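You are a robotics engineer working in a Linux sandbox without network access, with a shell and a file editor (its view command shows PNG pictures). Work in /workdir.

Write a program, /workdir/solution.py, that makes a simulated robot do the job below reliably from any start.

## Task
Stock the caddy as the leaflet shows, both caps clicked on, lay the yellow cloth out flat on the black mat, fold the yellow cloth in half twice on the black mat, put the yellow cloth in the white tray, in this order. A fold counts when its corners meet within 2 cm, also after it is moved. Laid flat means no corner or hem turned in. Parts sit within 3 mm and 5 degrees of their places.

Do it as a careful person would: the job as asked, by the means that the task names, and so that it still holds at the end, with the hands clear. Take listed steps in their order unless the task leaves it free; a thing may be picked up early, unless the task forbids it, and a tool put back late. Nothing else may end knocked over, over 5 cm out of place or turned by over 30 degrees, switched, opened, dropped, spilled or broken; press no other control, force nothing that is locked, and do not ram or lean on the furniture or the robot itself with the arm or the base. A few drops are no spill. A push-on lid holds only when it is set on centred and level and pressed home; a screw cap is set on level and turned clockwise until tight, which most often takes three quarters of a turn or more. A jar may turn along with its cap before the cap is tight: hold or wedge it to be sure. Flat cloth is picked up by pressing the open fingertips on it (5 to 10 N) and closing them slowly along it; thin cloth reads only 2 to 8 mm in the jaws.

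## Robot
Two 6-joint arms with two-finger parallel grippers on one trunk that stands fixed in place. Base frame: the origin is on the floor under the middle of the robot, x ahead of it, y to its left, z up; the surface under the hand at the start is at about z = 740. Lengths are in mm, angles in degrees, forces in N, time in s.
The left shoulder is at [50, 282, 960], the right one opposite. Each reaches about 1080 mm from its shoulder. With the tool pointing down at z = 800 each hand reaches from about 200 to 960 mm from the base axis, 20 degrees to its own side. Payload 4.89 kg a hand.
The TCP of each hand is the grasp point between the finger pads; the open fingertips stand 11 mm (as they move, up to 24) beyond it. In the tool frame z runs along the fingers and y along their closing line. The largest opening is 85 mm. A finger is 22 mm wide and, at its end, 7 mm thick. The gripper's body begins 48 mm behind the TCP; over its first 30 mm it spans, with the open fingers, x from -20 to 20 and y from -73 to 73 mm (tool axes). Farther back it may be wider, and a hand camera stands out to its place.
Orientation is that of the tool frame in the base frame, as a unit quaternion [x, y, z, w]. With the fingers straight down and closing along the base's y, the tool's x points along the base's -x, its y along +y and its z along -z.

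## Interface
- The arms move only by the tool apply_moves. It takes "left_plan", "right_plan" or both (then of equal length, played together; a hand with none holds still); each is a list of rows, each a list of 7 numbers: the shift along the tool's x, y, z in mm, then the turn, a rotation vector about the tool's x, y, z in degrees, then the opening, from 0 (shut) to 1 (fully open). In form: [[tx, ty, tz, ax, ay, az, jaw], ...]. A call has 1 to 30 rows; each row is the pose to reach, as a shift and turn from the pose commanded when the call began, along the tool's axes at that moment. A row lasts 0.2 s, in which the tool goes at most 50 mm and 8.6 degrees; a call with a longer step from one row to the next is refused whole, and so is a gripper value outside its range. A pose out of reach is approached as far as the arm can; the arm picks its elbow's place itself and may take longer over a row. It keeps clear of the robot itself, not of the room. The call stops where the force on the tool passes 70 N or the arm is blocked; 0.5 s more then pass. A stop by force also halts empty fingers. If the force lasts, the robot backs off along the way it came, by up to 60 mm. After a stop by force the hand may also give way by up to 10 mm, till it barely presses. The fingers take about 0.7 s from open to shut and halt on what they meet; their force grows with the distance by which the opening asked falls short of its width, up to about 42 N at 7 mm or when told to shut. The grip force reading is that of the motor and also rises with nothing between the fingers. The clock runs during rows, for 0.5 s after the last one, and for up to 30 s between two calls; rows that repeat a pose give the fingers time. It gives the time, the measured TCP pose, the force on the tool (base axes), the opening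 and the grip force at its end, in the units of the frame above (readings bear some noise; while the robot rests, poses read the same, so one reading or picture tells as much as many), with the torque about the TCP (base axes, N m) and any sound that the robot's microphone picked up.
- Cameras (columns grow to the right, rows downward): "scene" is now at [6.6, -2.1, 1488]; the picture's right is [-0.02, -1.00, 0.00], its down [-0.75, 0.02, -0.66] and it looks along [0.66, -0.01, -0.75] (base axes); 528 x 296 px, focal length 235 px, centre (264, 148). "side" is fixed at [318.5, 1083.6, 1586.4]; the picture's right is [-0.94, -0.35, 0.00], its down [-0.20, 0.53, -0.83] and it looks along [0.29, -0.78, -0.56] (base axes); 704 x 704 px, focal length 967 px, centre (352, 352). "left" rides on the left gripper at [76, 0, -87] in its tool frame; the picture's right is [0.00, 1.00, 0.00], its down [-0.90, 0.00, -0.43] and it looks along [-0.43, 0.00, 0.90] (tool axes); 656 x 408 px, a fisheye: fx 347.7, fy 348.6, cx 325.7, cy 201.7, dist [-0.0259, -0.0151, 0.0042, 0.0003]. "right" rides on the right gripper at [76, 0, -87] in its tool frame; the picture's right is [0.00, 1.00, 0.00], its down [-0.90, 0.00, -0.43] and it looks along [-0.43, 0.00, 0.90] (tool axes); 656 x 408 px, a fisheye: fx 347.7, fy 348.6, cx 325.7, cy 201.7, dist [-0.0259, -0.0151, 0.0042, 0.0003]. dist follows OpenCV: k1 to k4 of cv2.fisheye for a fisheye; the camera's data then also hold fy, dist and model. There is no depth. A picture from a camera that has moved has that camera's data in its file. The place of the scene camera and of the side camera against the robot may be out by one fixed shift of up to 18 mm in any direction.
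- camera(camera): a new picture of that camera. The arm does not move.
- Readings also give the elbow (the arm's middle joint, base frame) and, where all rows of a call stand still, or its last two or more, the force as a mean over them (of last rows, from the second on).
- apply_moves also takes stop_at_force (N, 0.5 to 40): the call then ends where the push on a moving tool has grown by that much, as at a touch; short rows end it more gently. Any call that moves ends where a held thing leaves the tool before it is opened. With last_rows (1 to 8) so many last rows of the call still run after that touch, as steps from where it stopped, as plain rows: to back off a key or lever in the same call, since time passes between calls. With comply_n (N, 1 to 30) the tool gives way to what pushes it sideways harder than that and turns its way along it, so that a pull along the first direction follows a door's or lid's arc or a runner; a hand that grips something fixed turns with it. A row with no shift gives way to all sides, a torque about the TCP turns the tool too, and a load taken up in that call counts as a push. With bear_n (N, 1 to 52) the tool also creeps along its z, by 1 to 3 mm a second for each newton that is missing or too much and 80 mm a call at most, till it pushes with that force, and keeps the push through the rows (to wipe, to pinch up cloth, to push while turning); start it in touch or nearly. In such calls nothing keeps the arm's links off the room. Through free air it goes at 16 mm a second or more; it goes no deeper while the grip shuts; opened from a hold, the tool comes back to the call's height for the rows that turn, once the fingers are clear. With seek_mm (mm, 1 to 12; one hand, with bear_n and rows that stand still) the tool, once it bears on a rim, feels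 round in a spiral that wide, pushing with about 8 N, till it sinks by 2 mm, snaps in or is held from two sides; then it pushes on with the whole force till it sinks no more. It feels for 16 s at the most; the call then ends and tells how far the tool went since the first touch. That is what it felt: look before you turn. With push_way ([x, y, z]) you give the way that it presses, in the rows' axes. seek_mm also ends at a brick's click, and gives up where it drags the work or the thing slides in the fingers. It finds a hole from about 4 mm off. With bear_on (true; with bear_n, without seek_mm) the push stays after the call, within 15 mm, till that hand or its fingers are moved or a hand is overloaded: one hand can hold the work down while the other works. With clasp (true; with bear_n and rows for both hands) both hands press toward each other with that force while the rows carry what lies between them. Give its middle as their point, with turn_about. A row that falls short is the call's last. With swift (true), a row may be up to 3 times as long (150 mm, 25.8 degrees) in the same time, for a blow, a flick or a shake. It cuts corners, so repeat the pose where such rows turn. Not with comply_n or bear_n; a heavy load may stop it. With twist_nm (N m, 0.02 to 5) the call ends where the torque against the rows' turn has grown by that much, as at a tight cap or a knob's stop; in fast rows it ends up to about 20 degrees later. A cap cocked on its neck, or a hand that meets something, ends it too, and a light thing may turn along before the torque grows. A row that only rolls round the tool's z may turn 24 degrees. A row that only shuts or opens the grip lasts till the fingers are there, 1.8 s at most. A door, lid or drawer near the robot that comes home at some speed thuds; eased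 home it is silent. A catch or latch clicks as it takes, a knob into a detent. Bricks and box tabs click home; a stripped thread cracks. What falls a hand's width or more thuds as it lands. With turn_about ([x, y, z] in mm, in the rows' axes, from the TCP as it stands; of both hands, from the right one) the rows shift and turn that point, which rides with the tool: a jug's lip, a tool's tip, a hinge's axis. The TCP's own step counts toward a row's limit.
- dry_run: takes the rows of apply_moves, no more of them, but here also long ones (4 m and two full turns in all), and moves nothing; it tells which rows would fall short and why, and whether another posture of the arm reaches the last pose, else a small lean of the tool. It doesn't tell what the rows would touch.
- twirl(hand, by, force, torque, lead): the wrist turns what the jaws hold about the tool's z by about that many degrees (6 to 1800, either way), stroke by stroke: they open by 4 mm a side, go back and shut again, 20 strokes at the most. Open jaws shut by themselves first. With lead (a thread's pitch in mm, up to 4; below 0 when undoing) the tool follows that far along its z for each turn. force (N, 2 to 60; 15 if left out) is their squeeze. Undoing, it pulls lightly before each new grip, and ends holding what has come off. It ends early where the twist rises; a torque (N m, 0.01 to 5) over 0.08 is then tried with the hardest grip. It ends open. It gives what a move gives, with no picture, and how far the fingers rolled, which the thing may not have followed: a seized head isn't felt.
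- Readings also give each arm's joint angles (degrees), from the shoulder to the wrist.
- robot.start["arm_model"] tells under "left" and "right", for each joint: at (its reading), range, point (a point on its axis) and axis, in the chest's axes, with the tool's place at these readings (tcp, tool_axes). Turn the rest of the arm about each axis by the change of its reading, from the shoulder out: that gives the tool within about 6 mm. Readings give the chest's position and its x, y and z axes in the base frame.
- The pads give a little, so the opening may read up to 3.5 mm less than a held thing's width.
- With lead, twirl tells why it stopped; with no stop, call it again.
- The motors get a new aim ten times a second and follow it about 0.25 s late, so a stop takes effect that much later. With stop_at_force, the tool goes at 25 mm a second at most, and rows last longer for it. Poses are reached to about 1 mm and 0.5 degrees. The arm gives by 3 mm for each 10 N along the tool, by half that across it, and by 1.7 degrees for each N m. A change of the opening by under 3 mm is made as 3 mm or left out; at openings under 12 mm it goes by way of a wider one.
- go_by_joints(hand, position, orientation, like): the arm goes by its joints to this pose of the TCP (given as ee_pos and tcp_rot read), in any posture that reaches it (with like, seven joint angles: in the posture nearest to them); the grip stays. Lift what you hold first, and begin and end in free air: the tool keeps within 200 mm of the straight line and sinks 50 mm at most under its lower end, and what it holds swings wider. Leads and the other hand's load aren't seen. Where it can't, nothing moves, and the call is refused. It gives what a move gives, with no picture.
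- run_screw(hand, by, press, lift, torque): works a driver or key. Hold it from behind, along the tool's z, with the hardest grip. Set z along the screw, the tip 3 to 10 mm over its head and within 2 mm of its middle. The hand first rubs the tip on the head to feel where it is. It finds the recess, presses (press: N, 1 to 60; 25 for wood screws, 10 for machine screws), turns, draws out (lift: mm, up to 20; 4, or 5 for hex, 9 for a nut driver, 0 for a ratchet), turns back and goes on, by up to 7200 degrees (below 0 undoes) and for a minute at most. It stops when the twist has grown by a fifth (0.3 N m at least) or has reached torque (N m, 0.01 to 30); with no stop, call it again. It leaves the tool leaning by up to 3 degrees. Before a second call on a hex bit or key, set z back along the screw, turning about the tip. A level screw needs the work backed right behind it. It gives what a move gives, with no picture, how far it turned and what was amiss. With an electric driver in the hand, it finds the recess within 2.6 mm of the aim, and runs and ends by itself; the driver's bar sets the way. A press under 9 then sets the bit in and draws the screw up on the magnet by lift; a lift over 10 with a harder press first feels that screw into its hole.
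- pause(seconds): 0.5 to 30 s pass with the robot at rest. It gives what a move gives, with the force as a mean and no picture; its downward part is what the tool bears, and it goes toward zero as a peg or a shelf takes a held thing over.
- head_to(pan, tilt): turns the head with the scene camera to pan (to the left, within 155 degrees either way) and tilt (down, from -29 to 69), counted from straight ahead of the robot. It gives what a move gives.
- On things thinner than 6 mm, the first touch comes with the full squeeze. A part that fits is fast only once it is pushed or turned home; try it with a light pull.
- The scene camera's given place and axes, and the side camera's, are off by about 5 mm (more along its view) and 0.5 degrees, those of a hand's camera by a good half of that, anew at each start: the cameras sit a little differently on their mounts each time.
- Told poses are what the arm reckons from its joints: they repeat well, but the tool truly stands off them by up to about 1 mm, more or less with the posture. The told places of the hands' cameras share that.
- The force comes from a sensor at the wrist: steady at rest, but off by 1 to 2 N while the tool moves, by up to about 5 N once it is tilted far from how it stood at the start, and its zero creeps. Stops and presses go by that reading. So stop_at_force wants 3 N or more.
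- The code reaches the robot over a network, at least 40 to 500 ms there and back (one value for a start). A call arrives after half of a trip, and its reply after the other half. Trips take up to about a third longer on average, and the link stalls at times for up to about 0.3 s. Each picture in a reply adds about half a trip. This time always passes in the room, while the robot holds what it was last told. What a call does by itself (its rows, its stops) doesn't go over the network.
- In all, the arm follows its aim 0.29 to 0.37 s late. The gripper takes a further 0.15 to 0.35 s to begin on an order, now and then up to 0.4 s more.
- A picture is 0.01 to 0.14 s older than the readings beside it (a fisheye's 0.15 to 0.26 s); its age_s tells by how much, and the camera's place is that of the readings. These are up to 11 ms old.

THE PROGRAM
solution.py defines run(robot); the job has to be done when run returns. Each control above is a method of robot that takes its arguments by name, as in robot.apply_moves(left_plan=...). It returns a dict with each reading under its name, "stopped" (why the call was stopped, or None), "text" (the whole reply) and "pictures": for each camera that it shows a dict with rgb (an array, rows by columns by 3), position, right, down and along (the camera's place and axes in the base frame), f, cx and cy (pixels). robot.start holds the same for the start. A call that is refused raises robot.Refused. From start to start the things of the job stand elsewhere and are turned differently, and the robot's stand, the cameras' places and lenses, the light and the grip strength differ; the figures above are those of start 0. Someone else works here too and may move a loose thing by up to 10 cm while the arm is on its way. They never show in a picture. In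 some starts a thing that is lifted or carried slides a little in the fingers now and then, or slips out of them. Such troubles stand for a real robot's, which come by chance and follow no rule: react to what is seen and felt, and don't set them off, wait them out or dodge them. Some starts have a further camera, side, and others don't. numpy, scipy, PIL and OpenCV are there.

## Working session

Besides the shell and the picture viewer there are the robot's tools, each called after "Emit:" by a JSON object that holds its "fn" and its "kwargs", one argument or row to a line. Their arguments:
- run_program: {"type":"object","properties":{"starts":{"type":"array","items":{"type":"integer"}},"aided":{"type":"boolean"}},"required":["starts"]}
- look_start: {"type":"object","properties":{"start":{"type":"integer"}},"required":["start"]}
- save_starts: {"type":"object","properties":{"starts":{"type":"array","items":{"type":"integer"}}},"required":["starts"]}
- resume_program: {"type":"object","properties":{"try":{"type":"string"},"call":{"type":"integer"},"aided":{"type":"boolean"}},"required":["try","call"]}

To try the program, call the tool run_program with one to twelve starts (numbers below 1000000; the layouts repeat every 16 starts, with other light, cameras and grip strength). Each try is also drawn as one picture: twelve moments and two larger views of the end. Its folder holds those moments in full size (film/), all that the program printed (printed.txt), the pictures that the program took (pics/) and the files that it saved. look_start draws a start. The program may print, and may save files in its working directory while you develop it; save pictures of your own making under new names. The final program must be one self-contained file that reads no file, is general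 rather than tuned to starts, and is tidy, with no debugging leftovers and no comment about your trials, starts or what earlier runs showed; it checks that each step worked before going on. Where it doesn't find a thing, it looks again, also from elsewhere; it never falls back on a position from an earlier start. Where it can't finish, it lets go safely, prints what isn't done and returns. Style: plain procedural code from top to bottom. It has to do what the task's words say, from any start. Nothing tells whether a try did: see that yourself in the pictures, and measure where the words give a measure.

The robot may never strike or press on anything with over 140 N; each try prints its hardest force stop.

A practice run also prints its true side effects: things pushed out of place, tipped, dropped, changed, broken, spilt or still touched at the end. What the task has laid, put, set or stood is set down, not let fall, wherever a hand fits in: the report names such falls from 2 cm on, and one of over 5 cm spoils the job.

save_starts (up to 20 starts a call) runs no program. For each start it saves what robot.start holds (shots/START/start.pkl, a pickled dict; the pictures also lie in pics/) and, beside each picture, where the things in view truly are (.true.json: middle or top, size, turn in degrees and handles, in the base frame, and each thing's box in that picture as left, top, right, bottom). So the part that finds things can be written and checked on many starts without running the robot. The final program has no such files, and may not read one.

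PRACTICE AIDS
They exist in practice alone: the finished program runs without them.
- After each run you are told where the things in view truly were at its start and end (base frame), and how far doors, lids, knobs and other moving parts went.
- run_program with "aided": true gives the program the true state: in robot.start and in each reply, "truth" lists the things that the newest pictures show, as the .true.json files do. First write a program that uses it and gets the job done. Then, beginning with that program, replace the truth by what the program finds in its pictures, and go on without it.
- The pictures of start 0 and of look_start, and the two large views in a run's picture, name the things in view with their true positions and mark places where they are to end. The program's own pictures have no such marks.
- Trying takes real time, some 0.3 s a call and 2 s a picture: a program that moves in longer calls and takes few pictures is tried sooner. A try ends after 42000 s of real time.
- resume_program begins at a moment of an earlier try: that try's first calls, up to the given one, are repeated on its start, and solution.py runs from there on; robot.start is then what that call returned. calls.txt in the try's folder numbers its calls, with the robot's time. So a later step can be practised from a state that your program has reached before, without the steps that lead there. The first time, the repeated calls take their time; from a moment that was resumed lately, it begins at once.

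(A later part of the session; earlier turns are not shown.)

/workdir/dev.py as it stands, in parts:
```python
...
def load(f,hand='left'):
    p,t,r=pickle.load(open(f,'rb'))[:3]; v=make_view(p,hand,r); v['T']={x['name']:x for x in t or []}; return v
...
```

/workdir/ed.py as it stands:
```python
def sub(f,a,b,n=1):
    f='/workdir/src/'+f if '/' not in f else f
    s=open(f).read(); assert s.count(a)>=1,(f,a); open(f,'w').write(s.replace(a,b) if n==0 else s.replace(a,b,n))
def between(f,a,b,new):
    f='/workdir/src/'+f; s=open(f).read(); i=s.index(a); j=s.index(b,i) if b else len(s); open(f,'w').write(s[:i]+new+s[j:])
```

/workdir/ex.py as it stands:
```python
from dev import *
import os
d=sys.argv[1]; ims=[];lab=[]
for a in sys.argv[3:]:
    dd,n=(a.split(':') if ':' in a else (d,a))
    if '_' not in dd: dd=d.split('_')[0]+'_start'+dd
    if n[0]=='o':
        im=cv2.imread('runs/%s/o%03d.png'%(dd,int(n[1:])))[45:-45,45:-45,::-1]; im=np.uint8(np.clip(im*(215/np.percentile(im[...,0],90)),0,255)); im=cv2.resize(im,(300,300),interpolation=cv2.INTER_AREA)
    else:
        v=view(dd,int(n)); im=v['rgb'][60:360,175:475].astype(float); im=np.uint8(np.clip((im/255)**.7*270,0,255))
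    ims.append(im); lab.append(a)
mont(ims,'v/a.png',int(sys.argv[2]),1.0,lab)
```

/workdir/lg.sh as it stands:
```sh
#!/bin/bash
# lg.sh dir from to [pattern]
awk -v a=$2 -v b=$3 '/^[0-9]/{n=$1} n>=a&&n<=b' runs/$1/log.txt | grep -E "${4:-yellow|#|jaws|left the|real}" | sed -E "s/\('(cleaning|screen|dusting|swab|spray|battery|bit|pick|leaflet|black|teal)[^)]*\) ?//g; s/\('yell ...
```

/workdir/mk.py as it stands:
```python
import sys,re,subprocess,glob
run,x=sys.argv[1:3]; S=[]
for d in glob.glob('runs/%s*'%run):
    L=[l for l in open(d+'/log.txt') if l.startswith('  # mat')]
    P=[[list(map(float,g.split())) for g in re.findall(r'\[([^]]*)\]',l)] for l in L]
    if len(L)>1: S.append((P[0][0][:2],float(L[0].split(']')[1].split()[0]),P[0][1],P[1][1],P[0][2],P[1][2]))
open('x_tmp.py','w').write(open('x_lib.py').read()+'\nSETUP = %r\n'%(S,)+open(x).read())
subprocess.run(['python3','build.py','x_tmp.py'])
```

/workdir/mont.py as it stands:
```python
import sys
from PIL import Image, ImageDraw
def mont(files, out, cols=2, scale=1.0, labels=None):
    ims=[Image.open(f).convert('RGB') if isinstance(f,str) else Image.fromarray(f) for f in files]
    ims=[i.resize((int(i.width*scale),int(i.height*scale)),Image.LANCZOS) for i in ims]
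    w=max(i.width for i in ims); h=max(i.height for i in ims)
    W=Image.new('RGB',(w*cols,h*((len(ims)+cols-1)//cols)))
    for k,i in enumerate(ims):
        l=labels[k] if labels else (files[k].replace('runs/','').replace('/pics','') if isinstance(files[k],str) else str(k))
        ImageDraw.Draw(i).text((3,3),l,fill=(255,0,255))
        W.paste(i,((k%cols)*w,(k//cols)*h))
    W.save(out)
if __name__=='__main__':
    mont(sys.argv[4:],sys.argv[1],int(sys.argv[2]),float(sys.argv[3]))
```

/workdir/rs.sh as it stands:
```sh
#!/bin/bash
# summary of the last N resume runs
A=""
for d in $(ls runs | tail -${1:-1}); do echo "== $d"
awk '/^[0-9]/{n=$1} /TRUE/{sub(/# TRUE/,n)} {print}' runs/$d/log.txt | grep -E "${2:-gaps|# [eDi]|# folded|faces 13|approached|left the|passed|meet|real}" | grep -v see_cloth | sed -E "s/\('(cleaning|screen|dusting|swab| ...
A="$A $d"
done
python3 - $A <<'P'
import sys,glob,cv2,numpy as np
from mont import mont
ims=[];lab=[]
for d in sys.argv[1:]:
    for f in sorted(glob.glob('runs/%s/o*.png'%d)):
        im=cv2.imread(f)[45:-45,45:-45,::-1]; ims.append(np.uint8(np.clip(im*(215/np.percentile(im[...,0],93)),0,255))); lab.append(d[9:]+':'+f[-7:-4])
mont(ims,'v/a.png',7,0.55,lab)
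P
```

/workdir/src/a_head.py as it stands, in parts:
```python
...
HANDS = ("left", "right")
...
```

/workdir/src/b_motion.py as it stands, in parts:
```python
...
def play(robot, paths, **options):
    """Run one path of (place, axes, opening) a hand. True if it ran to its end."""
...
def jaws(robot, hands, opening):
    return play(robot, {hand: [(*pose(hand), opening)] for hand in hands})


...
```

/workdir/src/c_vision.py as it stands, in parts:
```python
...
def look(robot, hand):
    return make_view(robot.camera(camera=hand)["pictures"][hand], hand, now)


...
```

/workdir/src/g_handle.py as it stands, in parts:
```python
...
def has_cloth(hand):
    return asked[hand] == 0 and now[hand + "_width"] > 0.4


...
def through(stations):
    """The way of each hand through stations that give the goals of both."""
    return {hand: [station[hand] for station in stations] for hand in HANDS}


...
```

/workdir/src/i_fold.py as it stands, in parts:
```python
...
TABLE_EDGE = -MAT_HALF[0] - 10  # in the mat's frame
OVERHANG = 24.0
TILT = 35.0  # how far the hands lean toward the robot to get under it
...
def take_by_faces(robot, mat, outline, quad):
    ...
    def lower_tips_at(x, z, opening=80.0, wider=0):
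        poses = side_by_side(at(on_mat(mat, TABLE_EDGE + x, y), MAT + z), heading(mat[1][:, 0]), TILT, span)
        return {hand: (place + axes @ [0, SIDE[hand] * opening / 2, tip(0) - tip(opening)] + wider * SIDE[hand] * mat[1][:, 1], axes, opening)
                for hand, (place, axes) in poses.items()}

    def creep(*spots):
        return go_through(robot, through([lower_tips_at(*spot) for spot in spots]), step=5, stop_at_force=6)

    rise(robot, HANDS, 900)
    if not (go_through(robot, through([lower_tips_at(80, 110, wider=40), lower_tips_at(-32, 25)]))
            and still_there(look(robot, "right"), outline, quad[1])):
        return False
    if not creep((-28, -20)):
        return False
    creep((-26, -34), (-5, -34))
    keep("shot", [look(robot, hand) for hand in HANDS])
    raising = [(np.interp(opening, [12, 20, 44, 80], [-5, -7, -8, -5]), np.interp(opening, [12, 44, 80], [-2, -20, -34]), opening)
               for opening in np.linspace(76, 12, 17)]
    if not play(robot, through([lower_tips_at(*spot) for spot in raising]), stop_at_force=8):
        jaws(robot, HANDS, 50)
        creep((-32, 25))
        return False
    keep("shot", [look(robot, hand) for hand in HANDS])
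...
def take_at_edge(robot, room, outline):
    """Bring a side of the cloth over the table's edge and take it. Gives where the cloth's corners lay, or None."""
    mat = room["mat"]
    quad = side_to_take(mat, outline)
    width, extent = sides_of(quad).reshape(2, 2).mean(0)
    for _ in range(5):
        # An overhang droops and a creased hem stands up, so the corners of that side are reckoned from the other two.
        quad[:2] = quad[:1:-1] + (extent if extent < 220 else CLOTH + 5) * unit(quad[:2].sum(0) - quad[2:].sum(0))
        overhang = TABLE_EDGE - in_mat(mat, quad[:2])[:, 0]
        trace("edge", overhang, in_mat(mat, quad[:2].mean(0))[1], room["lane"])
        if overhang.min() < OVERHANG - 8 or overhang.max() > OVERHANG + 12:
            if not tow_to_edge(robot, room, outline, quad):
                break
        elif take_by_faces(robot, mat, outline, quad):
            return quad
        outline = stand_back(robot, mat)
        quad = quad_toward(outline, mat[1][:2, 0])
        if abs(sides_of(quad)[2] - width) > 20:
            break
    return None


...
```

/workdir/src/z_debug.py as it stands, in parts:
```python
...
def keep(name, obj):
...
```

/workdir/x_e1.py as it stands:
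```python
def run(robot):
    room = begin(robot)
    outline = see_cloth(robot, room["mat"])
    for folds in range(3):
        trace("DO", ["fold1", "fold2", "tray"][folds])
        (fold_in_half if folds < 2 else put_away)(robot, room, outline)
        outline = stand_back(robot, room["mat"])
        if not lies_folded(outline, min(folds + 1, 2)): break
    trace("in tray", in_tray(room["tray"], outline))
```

```bash
cd /workdir && python3 - <<'P'
from ed import *
between('i_fold.py','    raising = [(np.interp','    return all(has_cloth(hand) for hand in HANDS)\n\n\ndef side_to_take','''    # The upper fingertips keep close over a single layer, so that its corners can't flop over as they are raised.
    top, clear = (4, 5) if span > 200 else (11, 35)
    spots = [(np.interp(z, [-34, -24, -10, 0, 11], [-5, -8, -7, -5, 4]), z, np.clip((clear - z) / np.sin(np.radians(TILT)), 12, 80))
             for z in np.linspace(-34, top, 17)]
    if not play(robot, through([lower_tips_at(*spot) for spot in spots]), stop_at_force=8):
        jaws(robot, HANDS, 50)
        creep((-32, 25))
        return False
    keep("shot", [look(robot, hand) for hand in HANDS])
    play(robot, through([lower_tips_at(*spots[-1][:2], opening) for opening in [*np.arange(spots[-1][2] - 7, 12, -7), 0, 0, 0, 0, 0]]))
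    keep("shot", [look(robot, hand) for hand in HANDS])
''')
P
./lg.sh 058_start201 260 310 'yellow|#|faces'; python3 mk.py 058 x_e1.py
```

```text
  # outline 2 True 0.51 [-114.75  -81.81] [ 33.7  218.18]
  # TRUE [[575,128,754],[580,128,743],[587,-167,744],[589,-159,744]] 0.50 758.00 gaps [8,12,287,288,295,295]
  # folded? 1 [-3.02 -2.43  3.11  6.4 ] 3.71 4.53
  # DO fold2
  # edge [-125.83 -271.4 ] -80.38 (45,125)
  # still there 1.00 137
271 CAM right stand_back/see_cloth [[585,-25,754],[587,-29,743],[295,-40,727],[298,-42,739]],0.51,754.0)
  # outline 2 True 0.50 [-261.21   51.2 ] [ 35.5  199.42]
  # TRUE [[585,-25,754],[587,-29,743],[295,-40,727],[298,-42,739]] 0.51 754.00 gaps [12,13,288,289,292,293]
  # edge [22.72 20.71] 123.04 (45,125)
274 take_by_faces/go_through 20 t528 3s l [303,79,801] F[0,2,-1] w80.1 g0 r [308,-21,801] F[1,0,-1] w80.4 g0  
275 CAM right take_at_edge/take_by_faces
  # still there 1.00 156
278 CAM left take_at_edge/take_by_faces [[585,-25,754],[587,-29,743],[297,-40,727],[298,-41,740]],0.51,754.0)
279 CAM right take_at_edge/take_by_faces
281 CAM left take_at_edge/take_by_faces [[585,-25,754],[587,-29,743],[310,-37,775],[312,-39,773]],0.49,777.0)
282 CAM right take_at_edge/take_by_faces
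283 take_at_edge/take_by_faces 13 t542 9s l [300,81,772] F[-1,2,1] w2.5 g2 r [305,-24,772] F[2,0,-2] w2.0 g23  
284 CAM left take_at_edge/take_by_faces [[585,-25,754],[587,-29,743],[309,-39,768],[352,-32,763]],0.49,770.0)
285 CAM right take_at_edge/take_by_faces
287 CAM left fold_and_put_away/fold_in_half [[583,-25,759],[587,-29,743],[565,-27,770],[446,45,757]],0.26,776.0)
290 CAM left fold_and_put_away/fold_in_half [[593,-26,743],[587,-29,743],[577,-27,746],[441,45,746]],0.27,763.0)
295 CAM right stand_back/see_cloth [[591,-25,751],[587,-29,743],[577,-27,747],[441,45,747]],0.26,763.0)
  # outline 2 True 0.27 [-113.85   51.18] [ 39.93 209.61]
  # TRUE [[591,-25,751],[587,-29,743],[577,-27,747],[441,45,747]] 0.26 763.00 gaps [10,11,15,154,164,166]
  # folded? 2 [ 0.14  0.55  4.22 10.1 ] 7.55 9.66
  # DO tray
  # tray [ 496.59 -454.14] 2 0.74
  # edge [-129.01 -277.55] 53.36 (45,125)
  # still there 1.00 129
309 CAM right stand_back/see_cloth [[328,-134,750],[325,-131,743],[307,-116,740],[366,26,747]],0.28,765.0)
1755 lines
```

```bash
cd /workdir && python3 - <<'P'
from ed import *
sub('i_fold.py','top, clear = (4, 5) if span > 200 else (11, 35)','top, clear = (4, 7) if span > 200 else (11, 19)')
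sub('i_fold.py',"keep close over a single layer,","keep close over the cloth,")
P
python3 mk.py 058 x_e1.py
```

```text
1755 lines
```

Emit:
{"fn": "resume_program", "kwargs": {
  "try": "058_start196",
  "call": 306,
  "aided": true
}}

```text
start 196: the program ran to its end; ended at 812 s after 85 calls; force stops 0; side effects: none; picture: runs/063_start196/film.png
truly, at the start (base frame, mm): cleaning caddy middle [605.0, 376.0, 756.0], turned -113.0 degrees; screen spray middle [434.0, 412.0, 792.0], turned 98.0 degrees; dusting brush middle [440.0, 339.0, 787.0], turned 55.0 degrees; swab tube middle [496.0, 359.0, 773.0], turned -36.0 degrees; spray cap middle [350.0, 437.0, 754.0], turned -151.0 degrees; swab tube top middle [504.0, 408.0, 750.0], turned -60.0 degrees; yellow cloth middle [838.0, -318.0, 760.0], its own corners [[835.0, -335.0, 741.0], [942.0, -280.0, 742.0], [858.0, -372.0, 768.0], [723.0, -353.0, 741.0]], 22% lying open; black mat top [584.0, 41.0, 742.0], turned -86.0 degrees; white tray top [540.0, -329.0, 744.0], turned -86.0 degrees; white tray middle [540.0, -329.0, 752.0], turned -86.0 degrees; bit packet middle [622.0, -503.0, 748.0], turned 0.0 degrees; pick tin middle [717.0, -496.0, 748.0], turned -86.0 degrees; battery packet middle [503.0, -512.0, 748.0], turned 7.0 degrees; leaflet middle [937.0, 81.0, 873.0], turned -85.0 degrees
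truly, at the end (base frame, mm): cleaning caddy middle [605.0, 376.0, 756.0], turned -113.0 degrees; screen spray middle [624.0, 419.0, 797.0], turned 92.0 degrees; dusting brush middle [604.0, 373.0, 793.0], turned 70.0 degrees; swab tube middle [587.0, 333.0, 779.0], turned -39.0 degrees; spray cap middle [624.0, 419.0, 840.0], turned -156.0 degrees; swab tube top middle [587.0, 333.0, 813.0], turned -65.0 degrees; yellow cloth middle [545.0, 46.0, 747.0], its own corners [[612.0, -23.0, 744.0], [632.0, -4.0, 746.0], [614.0, -12.0, 763.0], [614.0, -20.0, 743.0]], 27% lying open; black mat top [584.0, 41.0, 742.0], turned -86.0 degrees; white tray top [540.0, -329.0, 744.0], turned -86.0 degrees; leaflet middle [937.0, 81.0, 873.0], turned -85.0 degrees
```

Emit:
{"fn": "resume_program", "kwargs": {
  "try": "058_start201",
  "call": 220,
  "aided": true
}}

```text
start 201: the program ran to its end; ended at 660 s after 130 calls; force stops 0; side effects: none; picture: runs/064_start201/film.png
truly, at the start (base frame, mm): cleaning caddy middle [606.0, 279.0, 756.0], turned -42.0 degrees; screen spray middle [373.0, 345.0, 792.0], turned 1.0 degrees; dusting brush middle [487.0, 252.0, 787.0], turned 44.0 degrees; swab tube middle [698.0, 179.0, 773.0], turned 6.0 degrees; spray cap middle [400.0, 204.0, 754.0], turned -92.0 degrees; swab tube top middle [405.0, 256.0, 750.0], turned -113.0 degrees; yellow cloth middle [755.0, -367.0, 760.0], its own corners [[737.0, -380.0, 741.0], [836.0, -323.0, 742.0], [739.0, -433.0, 755.0], [671.0, -440.0, 743.0]], 19% lying open; black mat top [556.0, -87.0, 742.0], turned -88.0 degrees; white tray top [498.0, -454.0, 744.0], turned -88.0 degrees; white tray middle [498.0, -454.0, 752.0], turned -88.0 degrees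; bit packet middle [574.0, -631.0, 748.0], turned -2.0 degrees; leaflet middle [917.0, -17.0, 873.0], turned -88.0 degrees; pick tin middle [668.0, -628.0, 748.0], turned -88.0 degrees; battery packet middle [454.0, -635.0, 748.0], turned 5.0 degrees
truly, at the end (base frame, mm): cleaning caddy middle [606.0, 279.0, 756.0], turned -42.0 degrees; screen spray middle [572.0, 311.0, 797.0], turned 0.0 degrees; dusting brush middle [608.0, 278.0, 793.0], turned 48.0 degrees; swab tube middle [642.0, 248.0, 779.0], turned 4.0 degrees; spray cap middle [572.0, 311.0, 840.0], turned -61.0 degrees; swab tube top middle [642.0, 248.0, 813.0], turned -115.0 degrees; yellow cloth middle [502.0, -449.0, 748.0], its own corners [[436.0, -524.0, 751.0], [435.0, -524.0, 745.0], [436.0, -519.0, 757.0], [440.0, -523.0, 755.0]], 26% lying open; black mat top [556.0, -87.0, 742.0], turned -88.0 degrees; white tray top [498.0, -454.0, 744.0], turned -88.0 degrees; leaflet middle [917.0, -17.0, 873.0], turned -88.0 degrees
truly, parts that move: teal kit box inner wall turns from 90 (shut) to 0 (open) degrees: -0 at the start, -0 to -0 on the way, -0 at the end; teal kit box wall top turns from 90 (shut) to 0 (open) degrees: -0 at the start, -0 to -0 on the way, -0 at the end; teal kit box left front ear turns from 90 (shut) to 0 (open) degrees: -0 at the start, -0 to -0 on the way, -0 at the end; teal kit box front wall turns from 90 (shut) to 0 (open) degrees: -0 at the start, -0 to -0 on the way, -0 at the end
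```

Emit:
{"fn": "resume_program", "kwargs": {
  "try": "058_start200",
  "call": 242,
  "aided": true
}}

```text
start 200: the program ran to its end; ended at 781 s after 130 calls; force stops 0; side effects: none; picture: runs/065_start200/film.png
truly, at the start (base frame, mm): cleaning caddy middle [664.0, 370.0, 758.0], turned -174.0 degrees; screen spray middle [504.0, 373.0, 792.0], turned -68.0 degrees; dusting brush middle [439.0, 490.0, 787.0], turned -144.0 degrees; swab tube middle [437.0, 438.0, 773.0], turned 3.0 degrees; spray cap middle [390.0, 396.0, 754.0], turned 176.0 degrees; swab tube top middle [689.0, 496.0, 750.0], turned -33.0 degrees; yellow cloth middle [835.0, -195.0, 763.0], its own corners [[826.0, -211.0, 741.0], [935.0, -186.0, 741.0], [865.0, -206.0, 800.0], [724.0, -208.0, 741.0]], 22% lying open; black mat top [595.0, 105.0, 742.0], turned -84.0 degrees; white tray top [563.0, -265.0, 744.0], turned -84.0 degrees; white tray middle [563.0, -265.0, 752.0], turned -84.0 degrees; bit packet middle [650.0, -437.0, 748.0], turned 2.0 degrees; battery packet middle [531.0, -449.0, 748.0], turned 9.0 degrees; pick tin middle [745.0, -428.0, 748.0], turned -84.0 degrees
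truly, at the end (base frame, mm): cleaning caddy middle [665.0, 370.0, 758.0], turned -174.0 degrees; screen spray middle [712.0, 376.0, 799.0], turned -68.0 degrees; dusting brush middle [662.0, 372.0, 794.0], turned 158.0 degrees; swab tube middle [618.0, 366.0, 781.0], turned -2.0 degrees; spray cap middle [712.0, 379.0, 842.0], turned 174.0 degrees; swab tube top middle [618.0, 368.0, 814.0], turned -35.0 degrees; yellow cloth middle [565.0, -261.0, 748.0], its own corners [[508.0, -342.0, 749.0], [507.0, -338.0, 753.0], [511.0, -346.0, 752.0], [508.0, -338.0, 750.0]], 26% lying open; black mat top [595.0, 105.0, 742.0], turned -84.0 degrees; white tray top [563.0, -265.0, 744.0], turned -84.0 degrees; leaflet middle [951.0, 165.0, 873.0], turned -83.0 degrees
truly, parts that move: teal kit box inner wall turns from 90 (shut) to 0 (open) degrees: -0 at the start, -0 to -0 on the way, -0 at the end; teal kit box wall top turns from 90 (shut) to 0 (open) degrees: -0 at the start, -0 to -0 on the way, -0 at the end; teal kit box front wall turns from 90 (shut) to 0 (open) degrees: -0 at the start, -0 to -0 on the way, -0 at the end
```

```bash
cd /workdir && ./rs.sh 3 'gaps|# [Di]|# folded|faces [5-9] |approached|left the|passed|meet|real'
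```

```text
== 063_start196
 5 [[460,122,750],[473,-168,743],[763,-159,743],[746,133,743]] 0 755 gaps [286,290,290,292,406,413]
 # DO fold1
 21 [[318,109,742],[343,-178,729],[632,-163,743],[608,127,743]] 1 753 gaps [288,290,291,291,404,415]
31 take_by_faces 5 t720 5s l [323,95,765] F[-2,-1,0] w2 g22 r [343,-165,766] F[1,1,0] w2 g22 
 45 [[611,125,743],[623,-164,751],[629,-163,743],[609,126,743]] 0 752 gaps [2,10,289,289,290,290]
 # folded? 1 [-2 -0 5 10] 3 5.37
 # DO fold2
 61 [[617,-16,743],[327,-36,740],[336,-43,726],[620,-12,743]] 0 753 gaps [5,18,283,286,291,294]
71 take_by_faces 5 t792 6s l [330,81,773] F[-1,-1,0] w2 g23 r [338,-23,772] F[1,0,0] w3 g7 
 85 [[612,-23,744],[632,-4,746],[614,-12,763],[614,-20,743]] 0 763 gaps [4,22,22,24,26,28]
 # folded? 2 [-3 2 5 9] 13 17.66
 # in tray False
real time 218.51
== 064_start201
 5 [[423,115,743],[717,136,743],[734,-158,745],[447,-165,759]] 0 759 gaps [281,287,294,295,405,414]
 # DO fold1
 21 [[290,113,728],[581,127,743],[588,-167,745],[296,-168,750]] 0 750 gaps [282,292,292,294,409,410]
31 take_by_faces 5 t479 4s l [294,103,766] F[0,2,0] w1 g22 r [303,-160,766] F[1,0,-1] w2 g5 
 45 [[579,124,752],[578,128,743],[586,-167,744],[586,-163,746]] 0 756 gaps [4,10,287,291,291,295]
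 # folded? 1 [-3 -2 4 6 ] 2 3.30
 # DO fold2
 61 [[583,-28,752],[588,-27,743],[297,-42,728],[296,-42,740]] 0 755 gaps [10,12,287,288,292,292]
71 take_by_faces 5 t553 6s l [301,79,773] F[0,2,0] w2 g22 r [304,-25,773] F[1,0,0] w2 g22 
 85 [[596,-28,748],[596,-28,743],[593,-28,753],[595,-25,751]] 0 764 gaps [4,4,5,6,9,10]
 # folded? 2 [-2 1 6 6] 3 4.97
 # DO tray
 103 [[301,-123,744],[303,-123,733],[298,-119,751],[303,-121,749]] 0 761 gaps [6,6,9,11,16,19]
113 take_by_faces 5 t626 7s l [304,0,773] F[1,2,3] w5 g23 r [306,-104,773] F[1,0,-1] w4 g23 
 130 [[436,-524,751],[435,-524,745],[436,-519,757],[440,-523,755]] 0 765 gaps [6,6,6,8,11,13]
 # folded? 2 [-2 -0 -0 -0] 9 2.87
 # in tray True
real time 424.58
== 065_start200
 5 [[751,202,747],[756,-94,745],[472,-99,743],[461,187,753]] 0 754 gaps [284,286,290,296,407,410]
 # DO fold1
 21 [[617,199,747],[646,-94,746],[357,-121,736],[325,163,741]] 0 750 gaps [286,290,294,294,411,412]
31 take_by_faces 5 t579 5s l [333,153,765] F[1,-2,-2] w2 g6 r [361,-111,765] F[0,1,-1] w1 g33 
 45 [[616,199,747],[644,-95,747],[647,-93,750],[618,193,748]] 0 758 gaps [5,6,287,289,294,295]
 # folded? 1 [-3 0 4 8] 2 3.15
 # DO fold2
 61 [[636,48,747],[345,10,736],[347,8,739],[630,46,747]] 0 755 gaps [4,6,286,287,292,294]
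71 take_by_faces 5 t662 8s l [341,132,772] F[0,-2,-2] w2 g33 r [352,28,772] F[0,0,-2] w2 g33 
 85 [[636,47,745],[634,47,751],[640,47,749],[632,44,745]] 0 763 gaps [5,6,6,6,7,9]
 # folded? 2 [-0 0 0 4] 2 4.42
 # DO tray
 103 [[358,-63,733],[353,-60,743],[356,-68,741],[357,-59,732]] 0 758 gaps [4,9,10,12,12,13]
113 take_by_faces 5 t745 8s l [349,58,774] F[2,-1,0] w4 g33 r [360,-45,773] F[0,0,-1] w5 g5 
 130 [[508,-342,749],[507,-338,753],[511,-346,752],[508,-338,750]] 0 766 gaps [3,4,6,6,9,9]
 # folded? 2 [-2 -1 -0 4] 11 4.32
 # in tray True
real time 482.42
```

```bash
cd /workdir && ./lg.sh 063_start196 61 85 'yellow|CAM right' | cut -c1-120; python3 ex.py 063_start196 4 o61 67 70 73 76 79 o85
```

```text
61 CAM right stand_back/see_cloth
63 CAM right take_at_edge/take_by_faces
67 CAM right take_at_edge/take_by_faces
69 CAM left take_at_edge/take_by_faces [[617,-16,743],[344,-29,786],[347,-39,761],[620,-12,743]],0.48,786.0)
70 CAM right take_at_edge/take_by_faces [[617,-16,743],[344,-29,786],[347,-39,762],[620,-12,743]],0.48,786.0)
72 CAM left take_at_edge/take_by_faces [[611,-21,743],[335,-30,779],[349,-40,758],[614,-19,743]],0.49,779.0)
73 CAM right take_at_edge/take_by_faces
75 CAM left fold_in_half [[613,-23,745],[603,-4,783],[597,-16,761],[614,-20,743]],0.25,783.0)
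76 CAM right fold_in_half
78 CAM left fold_in_half [[612,-23,743],[622,0,773],[601,-10,772],[614,-20,743]],0.26,775.0)
79 CAM right fold_in_half
83 CAM right stand_back/see_cloth [[612,-23,744],[632,-4,746],[614,-12,763],[614,-20,743]],0.27,763.0)
85 CAM right stand_back/see_cloth
```

View /workdir/v/a.png

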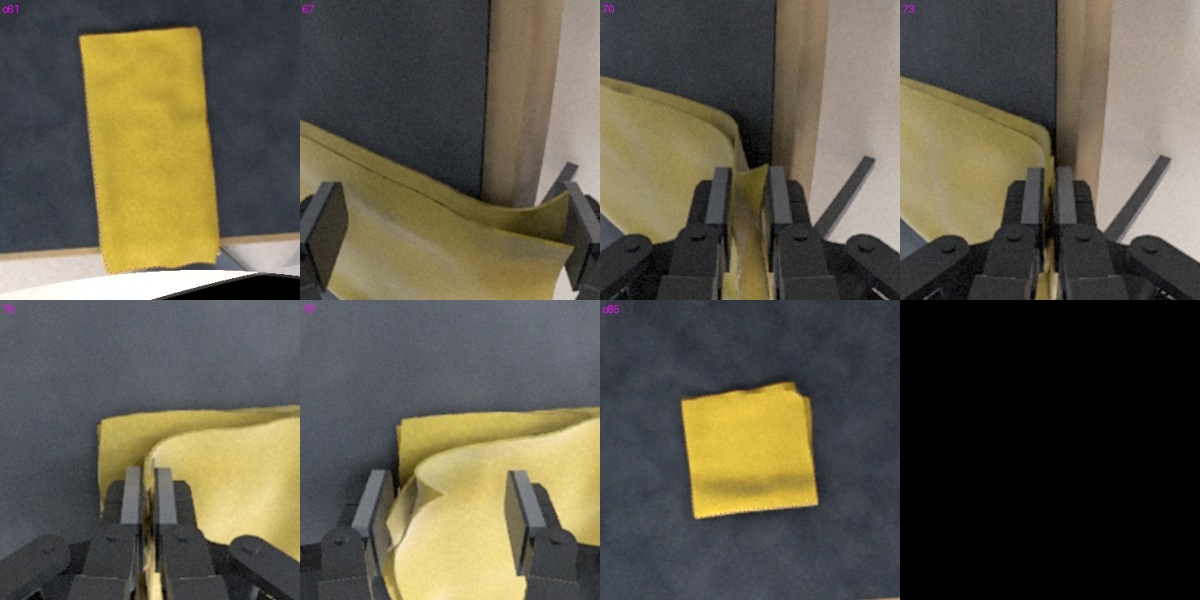

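```bash
cd /workdir && cat > t18.py <<'P'
import re,glob,numpy as np,json
mats={}
for s in range(16):
    for f in glob.glob('shots/%d/pics/*.true.json'%s):
        J=json.load(open(f)); J=J if isinstance(J,list) else J.get('things',J)
        for t in J:
            if t['name']=='black mat': mats[s]=(np.array(t['top']),np.radians(t['yaw']+90))
out=[]
for d in sorted(glob.glob('runs/0[456]*')):
    try: L=open(d+'/log.txt').read().splitlines()
    except: continue
    m,yaw=mats[int(d.split('start')[1])%16]; R=np.array([[np.cos(yaw),-np.sin(yaw),0],[np.sin(yaw),np.cos(yaw),0],[0,0,1]])
    for l in L:
        if '# TRUE' in l: prev=(np.array(eval(l[l.index('[['):l.index(']]')+2]))+.5-m)@R+[239,0,-1]
        if '# edge' in l:
            try: e=[float(x) for x in re.findall(r'\[([^]]*)\]',l)[0].split()]
            except: continue
            near=[p for p in prev if p[0]<3]
            if len(near)==2:
                flat=abs(near[0][1]-near[1][1])>100
                near.sort(key=lambda p:-p[1] if flat else p[2])
                if flat: out+=[(-p[0],p[2],x,'f') for p,x in zip(near,e)]
                else: out.append((-near[0][0],near[0][2],e[-1],'s'))
out.sort(key=lambda o:o[2])
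print(' '.join('%s%.0f:(%.0f,%.0f)'%(k,e,x,z) for x,z,e,k in out))
P
python3 t18.py
```

```text
s1:(21,-32) f2:(-0,12) s7:(12,-4) f10:(14,8) s15:(16,-8) s17:(21,-8) f18:(23,-6) f18:(12,-10) f18:(22,2) f18:(20,-6) f18:(23,2) f18:(20,-8) s18:(22,-8) f19:(15,-14) f19:(21,-6) f19:(14,-14) f20:(22,2) s20:(16,-16) f20:(16,-14) s20:(18,-6) s20:(18,-14) s20:(19,-6) f20:(26,-8) s21:(20,-6) s21:(20,-16) s21:(19,-10) f21:(20,-14) s21:(15,-16) s21:(19,-10) f21:(22,-4) f21:(23,-2) f21:(16,-14) f21:(22,2) f21:(21,-2) f21:(22,-0) f21:(20,-0) f22:(17,-6) f22:(19,-14) f22:(21,-2) f22:(21,4) s22:(14,-16) s22:(16,-20) f22:(19,4) f22:(22,-8) f22:(23,-2) f22:(20,4) f22:(18,-14) s22:(21,-14) f22:(21,2) f22:(20,4) f22:(23,-6) f22:(23,-4) f22:(24,-6) s22:(16,-10) f22:(21,-0) f22:(24,-4) f22:(23,-2) f22:(22,-0) f22:(22,4) f22:(21,6) f22:(24,-8) f23:(22,4) s23:(14,-16) f23:(18,-2) f23:(19,6) f23:(25,-8) f23:(22,-4) f23:(23,-0) f23:(20,-16) f23:(18,-22) f23:(23,-2) f23:(23,-0) f24:(23,-10) f24:(23,8) f24:(19,-22) f24:(24,-0) f24:(24,6) f24:(21,-22) f24:(24,-2) f24:(23,-14) f24:(24,-2) f25:(12,-0) f26:(23,-16) f26:(23,-14) f26:(21,-20) f26:(20,-22) f27:(23,-20) f27:(24,-16) f31:(28,-20) f31:(24,-6) f31:(23,-4) f31:(24,-14) f31:(22,-20)
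```

```bash
cd /workdir && python3 - <<'P'
from ed import *
sub('i_fold.py','OVERHANG = 24.0','OVERHANG = 18.0')
sub('i_fold.py','overhang.min() < OVERHANG - 8 or overhang.max() > OVERHANG + 12','overhang.min() < OVERHANG - 7 or overhang.max() > OVERHANG + 14')
sub('i_fold.py','creep((-26, -34), (-5, -34))','creep((-26, -30), (-3, -30))')
sub('i_fold.py','top, clear = (4, 7) if span > 200 else (11, 19)','top, clear = (5, 8) if span > 200 else (10, 18)')
sub('i_fold.py','np.interp(z, [-34, -24, -10, 0, 11], [-5, -8, -7, -5, 4])','np.interp(z, [-30, -24, 0, 5, 10], [-3, -5, -4, 2, 6])')
sub('i_fold.py','np.linspace(-34, top, 17)','np.linspace(-30, top, 17)')
P
python3 mk.py 058 x_e1.py
```

```text
1755 lines
```

Emit:
{"fn": "resume_program", "kwargs": {
  "try": "058_start196",
  "call": 306,
  "aided": true
}}

```text
start 196: the program ran to its end; ended at 875 s after 118 calls; force stops 0; side effects: none; picture: runs/066_start196/film.png
truly, at the start (base frame, mm): cleaning caddy middle [605.0, 376.0, 756.0], turned -113.0 degrees; screen spray middle [434.0, 412.0, 792.0], turned 98.0 degrees; dusting brush middle [440.0, 339.0, 787.0], turned 55.0 degrees; swab tube middle [496.0, 359.0, 773.0], turned -36.0 degrees; spray cap middle [350.0, 437.0, 754.0], turned -151.0 degrees; swab tube top middle [504.0, 408.0, 750.0], turned -60.0 degrees; yellow cloth middle [838.0, -318.0, 760.0], its own corners [[835.0, -335.0, 741.0], [942.0, -280.0, 742.0], [858.0, -372.0, 768.0], [723.0, -353.0, 741.0]], 22% lying open; black mat top [584.0, 41.0, 742.0], turned -86.0 degrees; white tray top [540.0, -329.0, 744.0], turned -86.0 degrees; white tray middle [540.0, -329.0, 752.0], turned -86.0 degrees; bit packet middle [622.0, -503.0, 748.0],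 turned 0.0 degrees; pick tin middle [717.0, -496.0, 748.0], turned -86.0 degrees; battery packet middle [503.0, -512.0, 748.0], turned 7.0 degrees; leaflet middle [937.0, 81.0, 873.0], turned -85.0 degrees
truly, at the end (base frame, mm): cleaning caddy middle [605.0, 376.0, 756.0], turned -113.0 degrees; screen spray middle [624.0, 419.0, 797.0], turned 92.0 degrees; dusting brush middle [604.0, 373.0, 793.0], turned 70.0 degrees; swab tube middle [587.0, 333.0, 779.0], turned -39.0 degrees; spray cap middle [624.0, 419.0, 840.0], turned -156.0 degrees; swab tube top middle [587.0, 333.0, 813.0], turned -65.0 degrees; yellow cloth middle [548.0, -320.0, 748.0], its own corners [[484.0, -386.0, 746.0], [489.0, -407.0, 745.0], [491.0, -394.0, 767.0], [483.0, -384.0, 745.0]], 28% lying open; black mat top [584.0, 41.0, 742.0], turned -86.0 degrees; white tray top [540.0, -329.0, 744.0], turned -86.0 degrees; leaflet middle [937.0, 81.0, 873.0], turned -85.0 degrees
truly, parts that move: teal kit box inner wall turns from 90 (shut) to 0 (open) degrees: -0 at the start, -0 to -0 on the way, -0 at the end; teal kit box wall top turns from 90 (shut) to 0 (open) degrees: -0 at the start, -0 to -0 on the way, -0 at the end; teal kit box front wall turns from 90 (shut) to 0 (open) degrees: -0 at the start, -0 to -0 on the way, -0 at the end; teal kit box right front ear turns from 90 (shut) to 0 (open) degrees: -0 at the start, -0 to -0 on the way, -0 at the end
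```

Emit:
{"fn": "resume_program", "kwargs": {
  "try": "058_start198",
  "call": 271,
  "aided": true
}}

```text
start 198: the program ran to its end; ended at 932 s after 149 calls; force stops 0; side effects: none; picture: runs/067_start198/film.png
truly, at the start (base frame, mm): cleaning caddy middle [575.0, 273.0, 758.0], turned 92.0 degrees; screen spray middle [444.0, 349.0, 792.0], turned -5.0 degrees; dusting brush middle [384.0, 336.0, 787.0], turned -24.0 degrees; swab tube middle [483.0, 403.0, 773.0], turned 154.0 degrees; spray cap middle [559.0, 406.0, 754.0], turned 136.0 degrees; swab tube top middle [789.0, 355.0, 750.0], turned 104.0 degrees; yellow cloth middle [755.0, -411.0, 769.0], its own corners [[744.0, -405.0, 741.0], [828.0, -366.0, 744.0], [693.0, -391.0, 748.0], [647.0, -396.0, 742.0]], 20% lying open; black mat top [558.0, -3.0, 742.0], turned -97.0 degrees; white tray top [445.0, -357.0, 744.0], turned -97.0 degrees; white tray middle [445.0, -357.0, 752.0], turned -97.0 degrees; pick tin middle [587.0, -555.0, 748.0], turned -97.0 degrees; bit packet middle [493.0, -544.0, 748.0], turned -11.0 degrees; battery packet middle [374.0, -529.0, 748.0], turned -4.0 degrees; leaflet middle [912.0, -9.0, 873.0], turned -99.0 degrees
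truly, at the end (base frame, mm): cleaning caddy middle [575.0, 273.0, 758.0], turned 92.0 degrees; screen spray middle [578.0, 227.0, 800.0], turned 46.0 degrees; dusting brush middle [575.0, 276.0, 794.0], turned -24.0 degrees; swab tube middle [574.0, 320.0, 780.0], turned 154.0 degrees; spray cap middle [578.0, 228.0, 842.0], turned 137.0 degrees; swab tube top middle [574.0, 320.0, 813.0], turned 104.0 degrees; yellow cloth middle [447.0, -355.0, 749.0], its own corners [[366.0, -412.0, 746.0], [372.0, -417.0, 746.0], [373.0, -422.0, 747.0], [378.0, -421.0, 765.0]], 27% lying open; black mat top [558.0, -3.0, 742.0], turned -97.0 degrees; white tray top [445.0, -357.0, 744.0], turned -97.0 degrees; leaflet middle [912.0, -9.0, 873.0], turned -99.0 degrees
truly, parts that move: teal kit box inner wall turns from 90 (shut) to 0 (open) degrees: -0 at the start, -0 to -0 on the way, -0 at the end; teal kit box wall top turns from 90 (shut) to 0 (open) degrees: -0 at the start, -0 to -0 on the way, -0 at the end; teal kit box front wall turns from 90 (shut) to 0 (open) degrees: -0 at the start, -0 to -0 on the way, -0 at the end; teal kit box left front ear turns from 90 (shut) to 0 (open) degrees: -0 at the start, -0 to -0 on the way, -0 at the end; teal kit box right front ear turns from 90 (shut) to 0 (open) degrees: -0 at the start, -0 to -0 on the way, -0 at the end
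```

Emit:
{"fn": "resume_program", "kwargs": {
  "try": "058_start203",
  "call": 323,
  "aided": true
}}

```text
start 203: the program ran to its end; ended at 787 s after 120 calls; force stops 0; side effects: none; picture: runs/068_start203/film.png
truly, at the start (base frame, mm): cleaning caddy middle [624.0, 347.0, 758.0], turned -39.0 degrees; screen spray middle [757.0, 410.0, 792.0], turned 102.0 degrees; dusting brush middle [837.0, 482.0, 787.0], turned 87.0 degrees; swab tube middle [496.0, 387.0, 773.0], turned -35.0 degrees; spray cap middle [579.0, 457.0, 754.0], turned 111.0 degrees; swab tube top middle [524.0, 451.0, 750.0], turned 31.0 degrees; yellow cloth middle [916.0, -341.0, 761.0], its own corners [[905.0, -341.0, 741.0], [1033.0, -357.0, 742.0], [865.0, -395.0, 768.0], [814.0, -316.0, 741.0]], 22% lying open; black mat top [692.0, 84.0, 742.0], turned -90.0 degrees; white tray top [624.0, -281.0, 744.0], turned -90.0 degrees; white tray middle [624.0, -281.0, 752.0], turned -90.0 degrees; battery packet middle [575.0, -462.0, 748.0], turned 3.0 degrees
truly, at the end (base frame, mm): cleaning caddy middle [624.0, 347.0, 758.0], turned -39.0 degrees; screen spray middle [588.0, 378.0, 798.0], turned 102.0 degrees; dusting brush middle [625.0, 347.0, 794.0], turned 87.0 degrees; swab tube middle [660.0, 318.0, 781.0], turned -35.0 degrees; spray cap middle [588.0, 379.0, 841.0], turned -58.0 degrees; swab tube top middle [660.0, 319.0, 815.0], turned -173.0 degrees; yellow cloth middle [632.0, -277.0, 749.0], its own corners [[564.0, -341.0, 745.0], [576.0, -356.0, 756.0], [559.0, -354.0, 749.0], [564.0, -344.0, 746.0]], 26% lying open; black mat top [692.0, 84.0, 742.0], turned -90.0 degrees; white tray top [624.0, -281.0, 744.0], turned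 -90.0 degrees; leaflet middle [1044.0, 153.0, 873.0], turned -92.0 degrees
truly, parts that move: teal kit box inner wall turns from 90 (shut) to 0 (open) degrees: -0 at the start, -0 to -0 on the way, -0 at the end; teal kit box wall top turns from 90 (shut) to 0 (open) degrees: -0 at the start, -0 to -0 on the way, -0 at the end; teal kit box front wall turns from 90 (shut) to 0 (open) degrees: -0 at the start, -0 to -0 on the way, -0 at the end; teal kit box right front ear turns from 90 (shut) to 0 (open) degrees: -0 at the start, -0 to -0 on the way, -0 at the end
```

```bash
cd /workdir && ./rs.sh 3 'gaps|# [Die]|# folded|faces [5-9] |approached|left the|passed|meet|real|grown|touch'
```

```text
== 066_start196
 5 [[460,122,750],[473,-168,743],[763,-159,743],[746,133,743]] 0 755 gaps [286,290,290,292,406,413]
 # DO fold1
 # edge [-117 -110] -55 (-70,10)
 17 [[326,110,748],[348,-179,731],[638,-164,743],[615,126,743]] 0 753 gaps [289,290,291,291,406,415]
 # edge [15 14] -58 (-70,10)
27 take_by_faces 5 t712 8s l [327,96,766] F[-3,0,0] w1 g22 r [347,-165,766] F[1,0,0] w2 g23 
 41 [[612,127,744],[634,-164,751],[631,-169,743],[616,124,743]] 0 755 gaps [5,10,289,292,293,297]
 # folded? 1 [-2 -0 8 9] 5 7.79
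 # DO fold2
 # edge [-128 -274] -207 (-70,10)
 53 [[624,-12,744],[331,-38,744],[334,-36,726],[622,-14,743]] 0 755 gaps [3,18,289,292,292,294]
 # edge [17 16] 10 (-70,10)
63 take_by_faces 5 t778 7s l [332,87,772] F[-2,-1,0] w2 g23 r [340,-18,771] F[2,0,1] w3 g22 
 77 [[614,-25,744],[639,-12,743],[628,-11,764],[612,-26,743]] 0 764 gaps [2,24,28,28,30,30]
 # folded? 2 [-1 3 9 13] 10 13.00
 # DO tray
 # edge [-138 -284] -68 (-70,10)
 91 [[346,-104,741],[351,-125,739],[350,-115,762],[345,-102,739]] 0 762 gaps [3,22,24,24,25,27]
 # edge [16 13] -72 (-70,10)
101 take_by_faces 5 t844 7s l [337,3,772] F[-1,-1,0] w5 g6 r [346,-102,772] F[2,0,1] w5 g5 
 118 [[484,-386,746],[489,-407,745],[491,-394,767],[483,-384,745]] 0 767 gaps [2,22,24,24,25,26]
 # folded? 2 [-0 0 5 6] 6 3.75
 # in tray True
real time 395.96
== 067_start198
 5 [[741,91,751],[450,108,754],[435,-186,745],[727,-203,743]] 1 755 gaps [292,293,294,295,413,417]
 # DO fold1
 # edge [-117 -134] -52 (-70,10)
 17 [[608,101,752],[316,133,749],[290,-159,734],[579,-192,743]] 1 752 gaps [291,294,294,295,411,418]
 # edge [18 11] -43 (-70,10)
25 take_by_faces/jaws 1 t674 15s l [343,114,742] F[-1,1,0] w54 g16 r [311,-150,742] F[-7,1,0] w54 g18 row 1 (right hand): the held thing lef
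 32 [[603,102,752],[310,133,743],[289,-160,731],[574,-191,743]] 1 752 gaps [287,294,295,295,409,418]
 # edge [23 16] -43 (-70,10)
42 take_by_faces 5 t711 6s l [319,116,766] F[4,0,0] w1 g43 r [287,-146,767] F[0,1,2] w1 g43 
 56 [[600,102,744],[600,104,746],[573,-186,751],[568,-193,743]] 0 759 gaps [3,12,289,291,297,299]
 # folded? 1 [-6 -3 9 10] 6 4.58
 # DO fold2
 # edge [-134 -276] -183 (-70,10)
 68 [[589,-63,744],[590,-64,746],[298,-37,743],[294,-34,734]] 0 757 gaps [2,10,292,293,297,298]
 # edge [17 14] 7 (-70,10)
78 take_by_faces 5 t788 8s l [320,87,771] F[2,0,0] w2 g43 r [306,-17,771] F[0,1,0] w2 g42 
 92 [[589,-63,743],[591,-64,744],[597,-64,746],[597,-60,761]] 0 761 gaps [2,6,9,16,18,20]
 # folded? 2 [-0 0 1 2] 2 3.85
 # DO tray
 # edge [-139 -286] -60 (-70,10)
 106 [[297,-108,739],[294,-110,740],[294,-115,742],[295,-113,758]] 0 758 gaps [4,5,8,16,18,20]
 # edge [17 10] -69 (-70,10)
 122 [[294,-107,737],[292,-109,737],[291,-114,739],[290,-112,757]] 0 757 gaps [3,5,8,18,20,21]
 # edge [17 15] -68 (-70,10)
132 take_by_faces 5 t895 9s l [310,11,772] F[3,0,0] w4 g28 r [298,-92,772] F[0,1,1] w5 g7 
 149 [[366,-412,746],[372,-417,746],[373,-422,747],[378,-421,765]] 0 769 gaps [5,8,12,19,20,24]
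 # folded? 2 [-1 -1 -0 1] 14 7.76
 # in tray True
real time 498.53
== 068_start203
 5 [[774,185,743],[776,-109,743],[483,-110,743],[489,177,755]] 0 756 gaps [285,287,293,294,405,414]
 # DO fold1
 # edge [-31 -32] -51 (-70,10)
 17 [[726,186,743],[729,-108,743],[436,-111,734],[438,176,751]] 0 751 gaps [288,288,293,294,407,415]
 # edge [16 15] -51 (-70,10)
27 take_by_faces 5 t635 5s l [438,162,767] F[-2,0,1] w1 g31 r [439,-102,766] F[2,2,0] w1 g30 
 41 [[722,182,743],[719,-113,743],[741,-102,750],[720,185,743]] 0 758 gaps [4,26,285,288,295,298]
 # folded? 1 [-8 -0 8 9] 10 6.53
 # DO fold2
 # edge [-136 -283] -193 (-70,10)
 53 [[727,25,743],[436,27,730],[441,8,742],[729,27,743]] 0 757 gaps [3,23,287,289,291,293]
 # edge [17 15] 5 (-70,10)
63 take_by_faces 5 t695 5s l [442,139,772] F[0,0,1] w2 g31 r [443,35,771] F[2,1,1] w2 g31 
 79 [[723,25,743],[738,39,753],[736,18,747],[726,27,744]] 0 769 gaps [4,14,15,19,22,23]
 # folded? 2 [-3 -0 -0 0 ] 4 3.54
 # DO tray
 # edge [-141 -285] -62 (-70,10)
 93 [[444,-48,737],[455,-61,752],[435,-60,740],[445,-50,738]] 0 768 gaps [2,14,15,20,23,23]
 # edge [12 13] -69 (-70,10)
103 take_by_faces 5 t758 7s l [443,66,772] F[0,-1,3] w4 g31 r [444,-39,773] F[4,1,5] w4 g30 
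 120 [[564,-341,745],[576,-356,756],[559,-354,749],[564,-344,746]] 0 768 gaps [3,12,14,18,20,22]
 # folded? 2 [-6 -5 -5 2] 10 7.17
 # in tray True
real time 358.21
```

```bash
cd /workdir && ./lg.sh 066_start196 53 77 'yellow' | cut -c1-140;./lg.sh 068_start203 17 41 'yellow' | cut -c1-140; ./lg.sh 067_start198 19 27 '.' | cut -c1-140; python3 ex.py 066_start196 4 59 62 65 68 068_start203:23 068_start203:26 068_start203:29 068_start203:32
```

```text
58 CAM left take_at_edge/take_by_faces [[624,-12,744],[331,-38,745],[342,-34,724],[622,-14,743]],0,755.0)
61 CAM left take_at_edge/take_by_faces [[624,-12,744],[346,-30,786],[353,-27,757],[622,-14,743]],0,786.0)
64 CAM left take_at_edge/take_by_faces [[614,-22,744],[336,-32,780],[350,-28,757],[611,-24,743]],0.48,780.0)
67 CAM left fold_in_half [[614,-25,744],[610,-13,784],[602,-11,760],[612,-26,743]],0.25,784.0)
70 CAM left fold_in_half [[614,-25,744],[629,-7,775],[606,-3,777],[612,-26,743]],0.27,777.0)
75 CAM right stand_back/see_cloth [[614,-25,744],[639,-12,743],[628,-11,764],[612,-26,743]],0.28,764.0)
25 CAM left take_at_edge/take_by_faces [[726,186,743],[729,-108,743],[447,-112,765],[453,175,766]],0.98,766.0)
26 CAM right take_at_edge/take_by_faces [[726,186,743],[729,-108,743],[447,-112,765],[453,175,767]],0.98,767.0)
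28 CAM left take_at_edge/take_by_faces [[721,182,743],[713,-113,743],[443,-112,763],[443,175,761]],0.96,763.0)
31 CAM left fold_in_half [[722,182,743],[719,-113,743],[720,-103,770],[705,183,769]],0,770.0) 
34 CAM left fold_in_half [[722,182,743],[719,-113,743],[739,-101,756],[721,184,746]],0.51,758.0)
39 CAM right stand_back/see_cloth [[722,182,743],[719,-113,743],[741,-102,750],[720,185,743]],0.51,758.0)
19 CAM right take_at_edge/take_by_faces
  # still there 1.00 158
20 creep/go_through 9 t662 2s l [329,116,755] F[3,0,1] w80.4 g0 r [296,-149,755] F[0,1,0] w80.0 g0  
21 creep/go_through 7 t664 1s l [352,113,745] F[2,0,0] w80.4 g0 r [320,-152,745] F[0,1,0] w80.0 g0  
22 CAM left take_at_edge/take_by_faces
23 CAM right take_at_edge/take_by_faces
24 take_at_edge/take_by_faces 17 t667 2s l [348,113,745] F[-2,1,4] w63.2 g1 r [316,-151,743] F[-1,2,1] w62.4 g0 row 2 (left hand): the force
25 take_by_faces/jaws 1 t674 15s l [343,114,742] F[-1,1,0] w54.0 g16 r [311,-150,742] F[-7,1,0] w54.4 g18 row 1 (right hand): the held thing
26 creep/go_through 13 t675 3s l [345,114,743] F[2,0,1] w80.0 g1 r [312,-150,743] F[0,1,0] w80.0 g0 row 2 (left hand): the force on the tool
27 rise/go_through 8 t678 3s l [346,113,900] F[3,0,0] w80.0 g0 r [315,-150,899] F[0,1,-1] w80.0 g0  
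```

View /workdir/v/a.png

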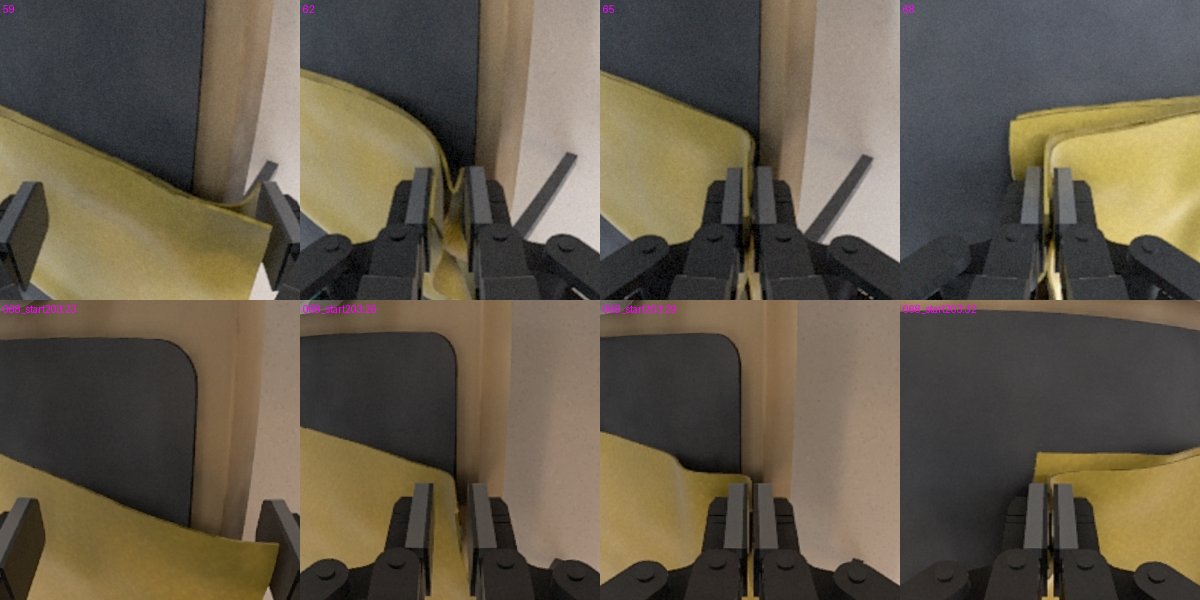

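```bash
cd /workdir && ./lg.sh 067_start198 68 92 'yellow' | cut -c1-140; python3 ex.py 067_start198 4 74 77 80 83 86 128 131 134
```

```text
73 CAM left take_at_edge/take_by_faces [[589,-63,744],[590,-64,746],[298,-37,743],[296,-34,734]],0,758.0)
76 CAM left take_at_edge/take_by_faces [[589,-63,744],[590,-64,746],[316,-37,772],[307,-33,770]],0.49,780.0)
79 CAM left take_at_edge/take_by_faces [[589,-63,744],[590,-64,746],[308,-36,768],[306,-33,770]],0.49,774.0)
80 CAM right take_at_edge/take_by_faces [[589,-63,744],[590,-64,746],[308,-36,767],[306,-33,770]],0.49,774.0)
82 CAM left fold_in_half [[590,-63,743],[592,-64,744],[576,-63,770],[577,-60,775]],0.24,779.0)
85 CAM left fold_in_half [[589,-63,744],[591,-64,746],[596,-65,753],[594,-62,766]],0.25,770.0)
90 CAM right stand_back/see_cloth [[589,-63,743],[591,-64,744],[597,-64,746],[597,-60,761]],0.26,761.0)
```

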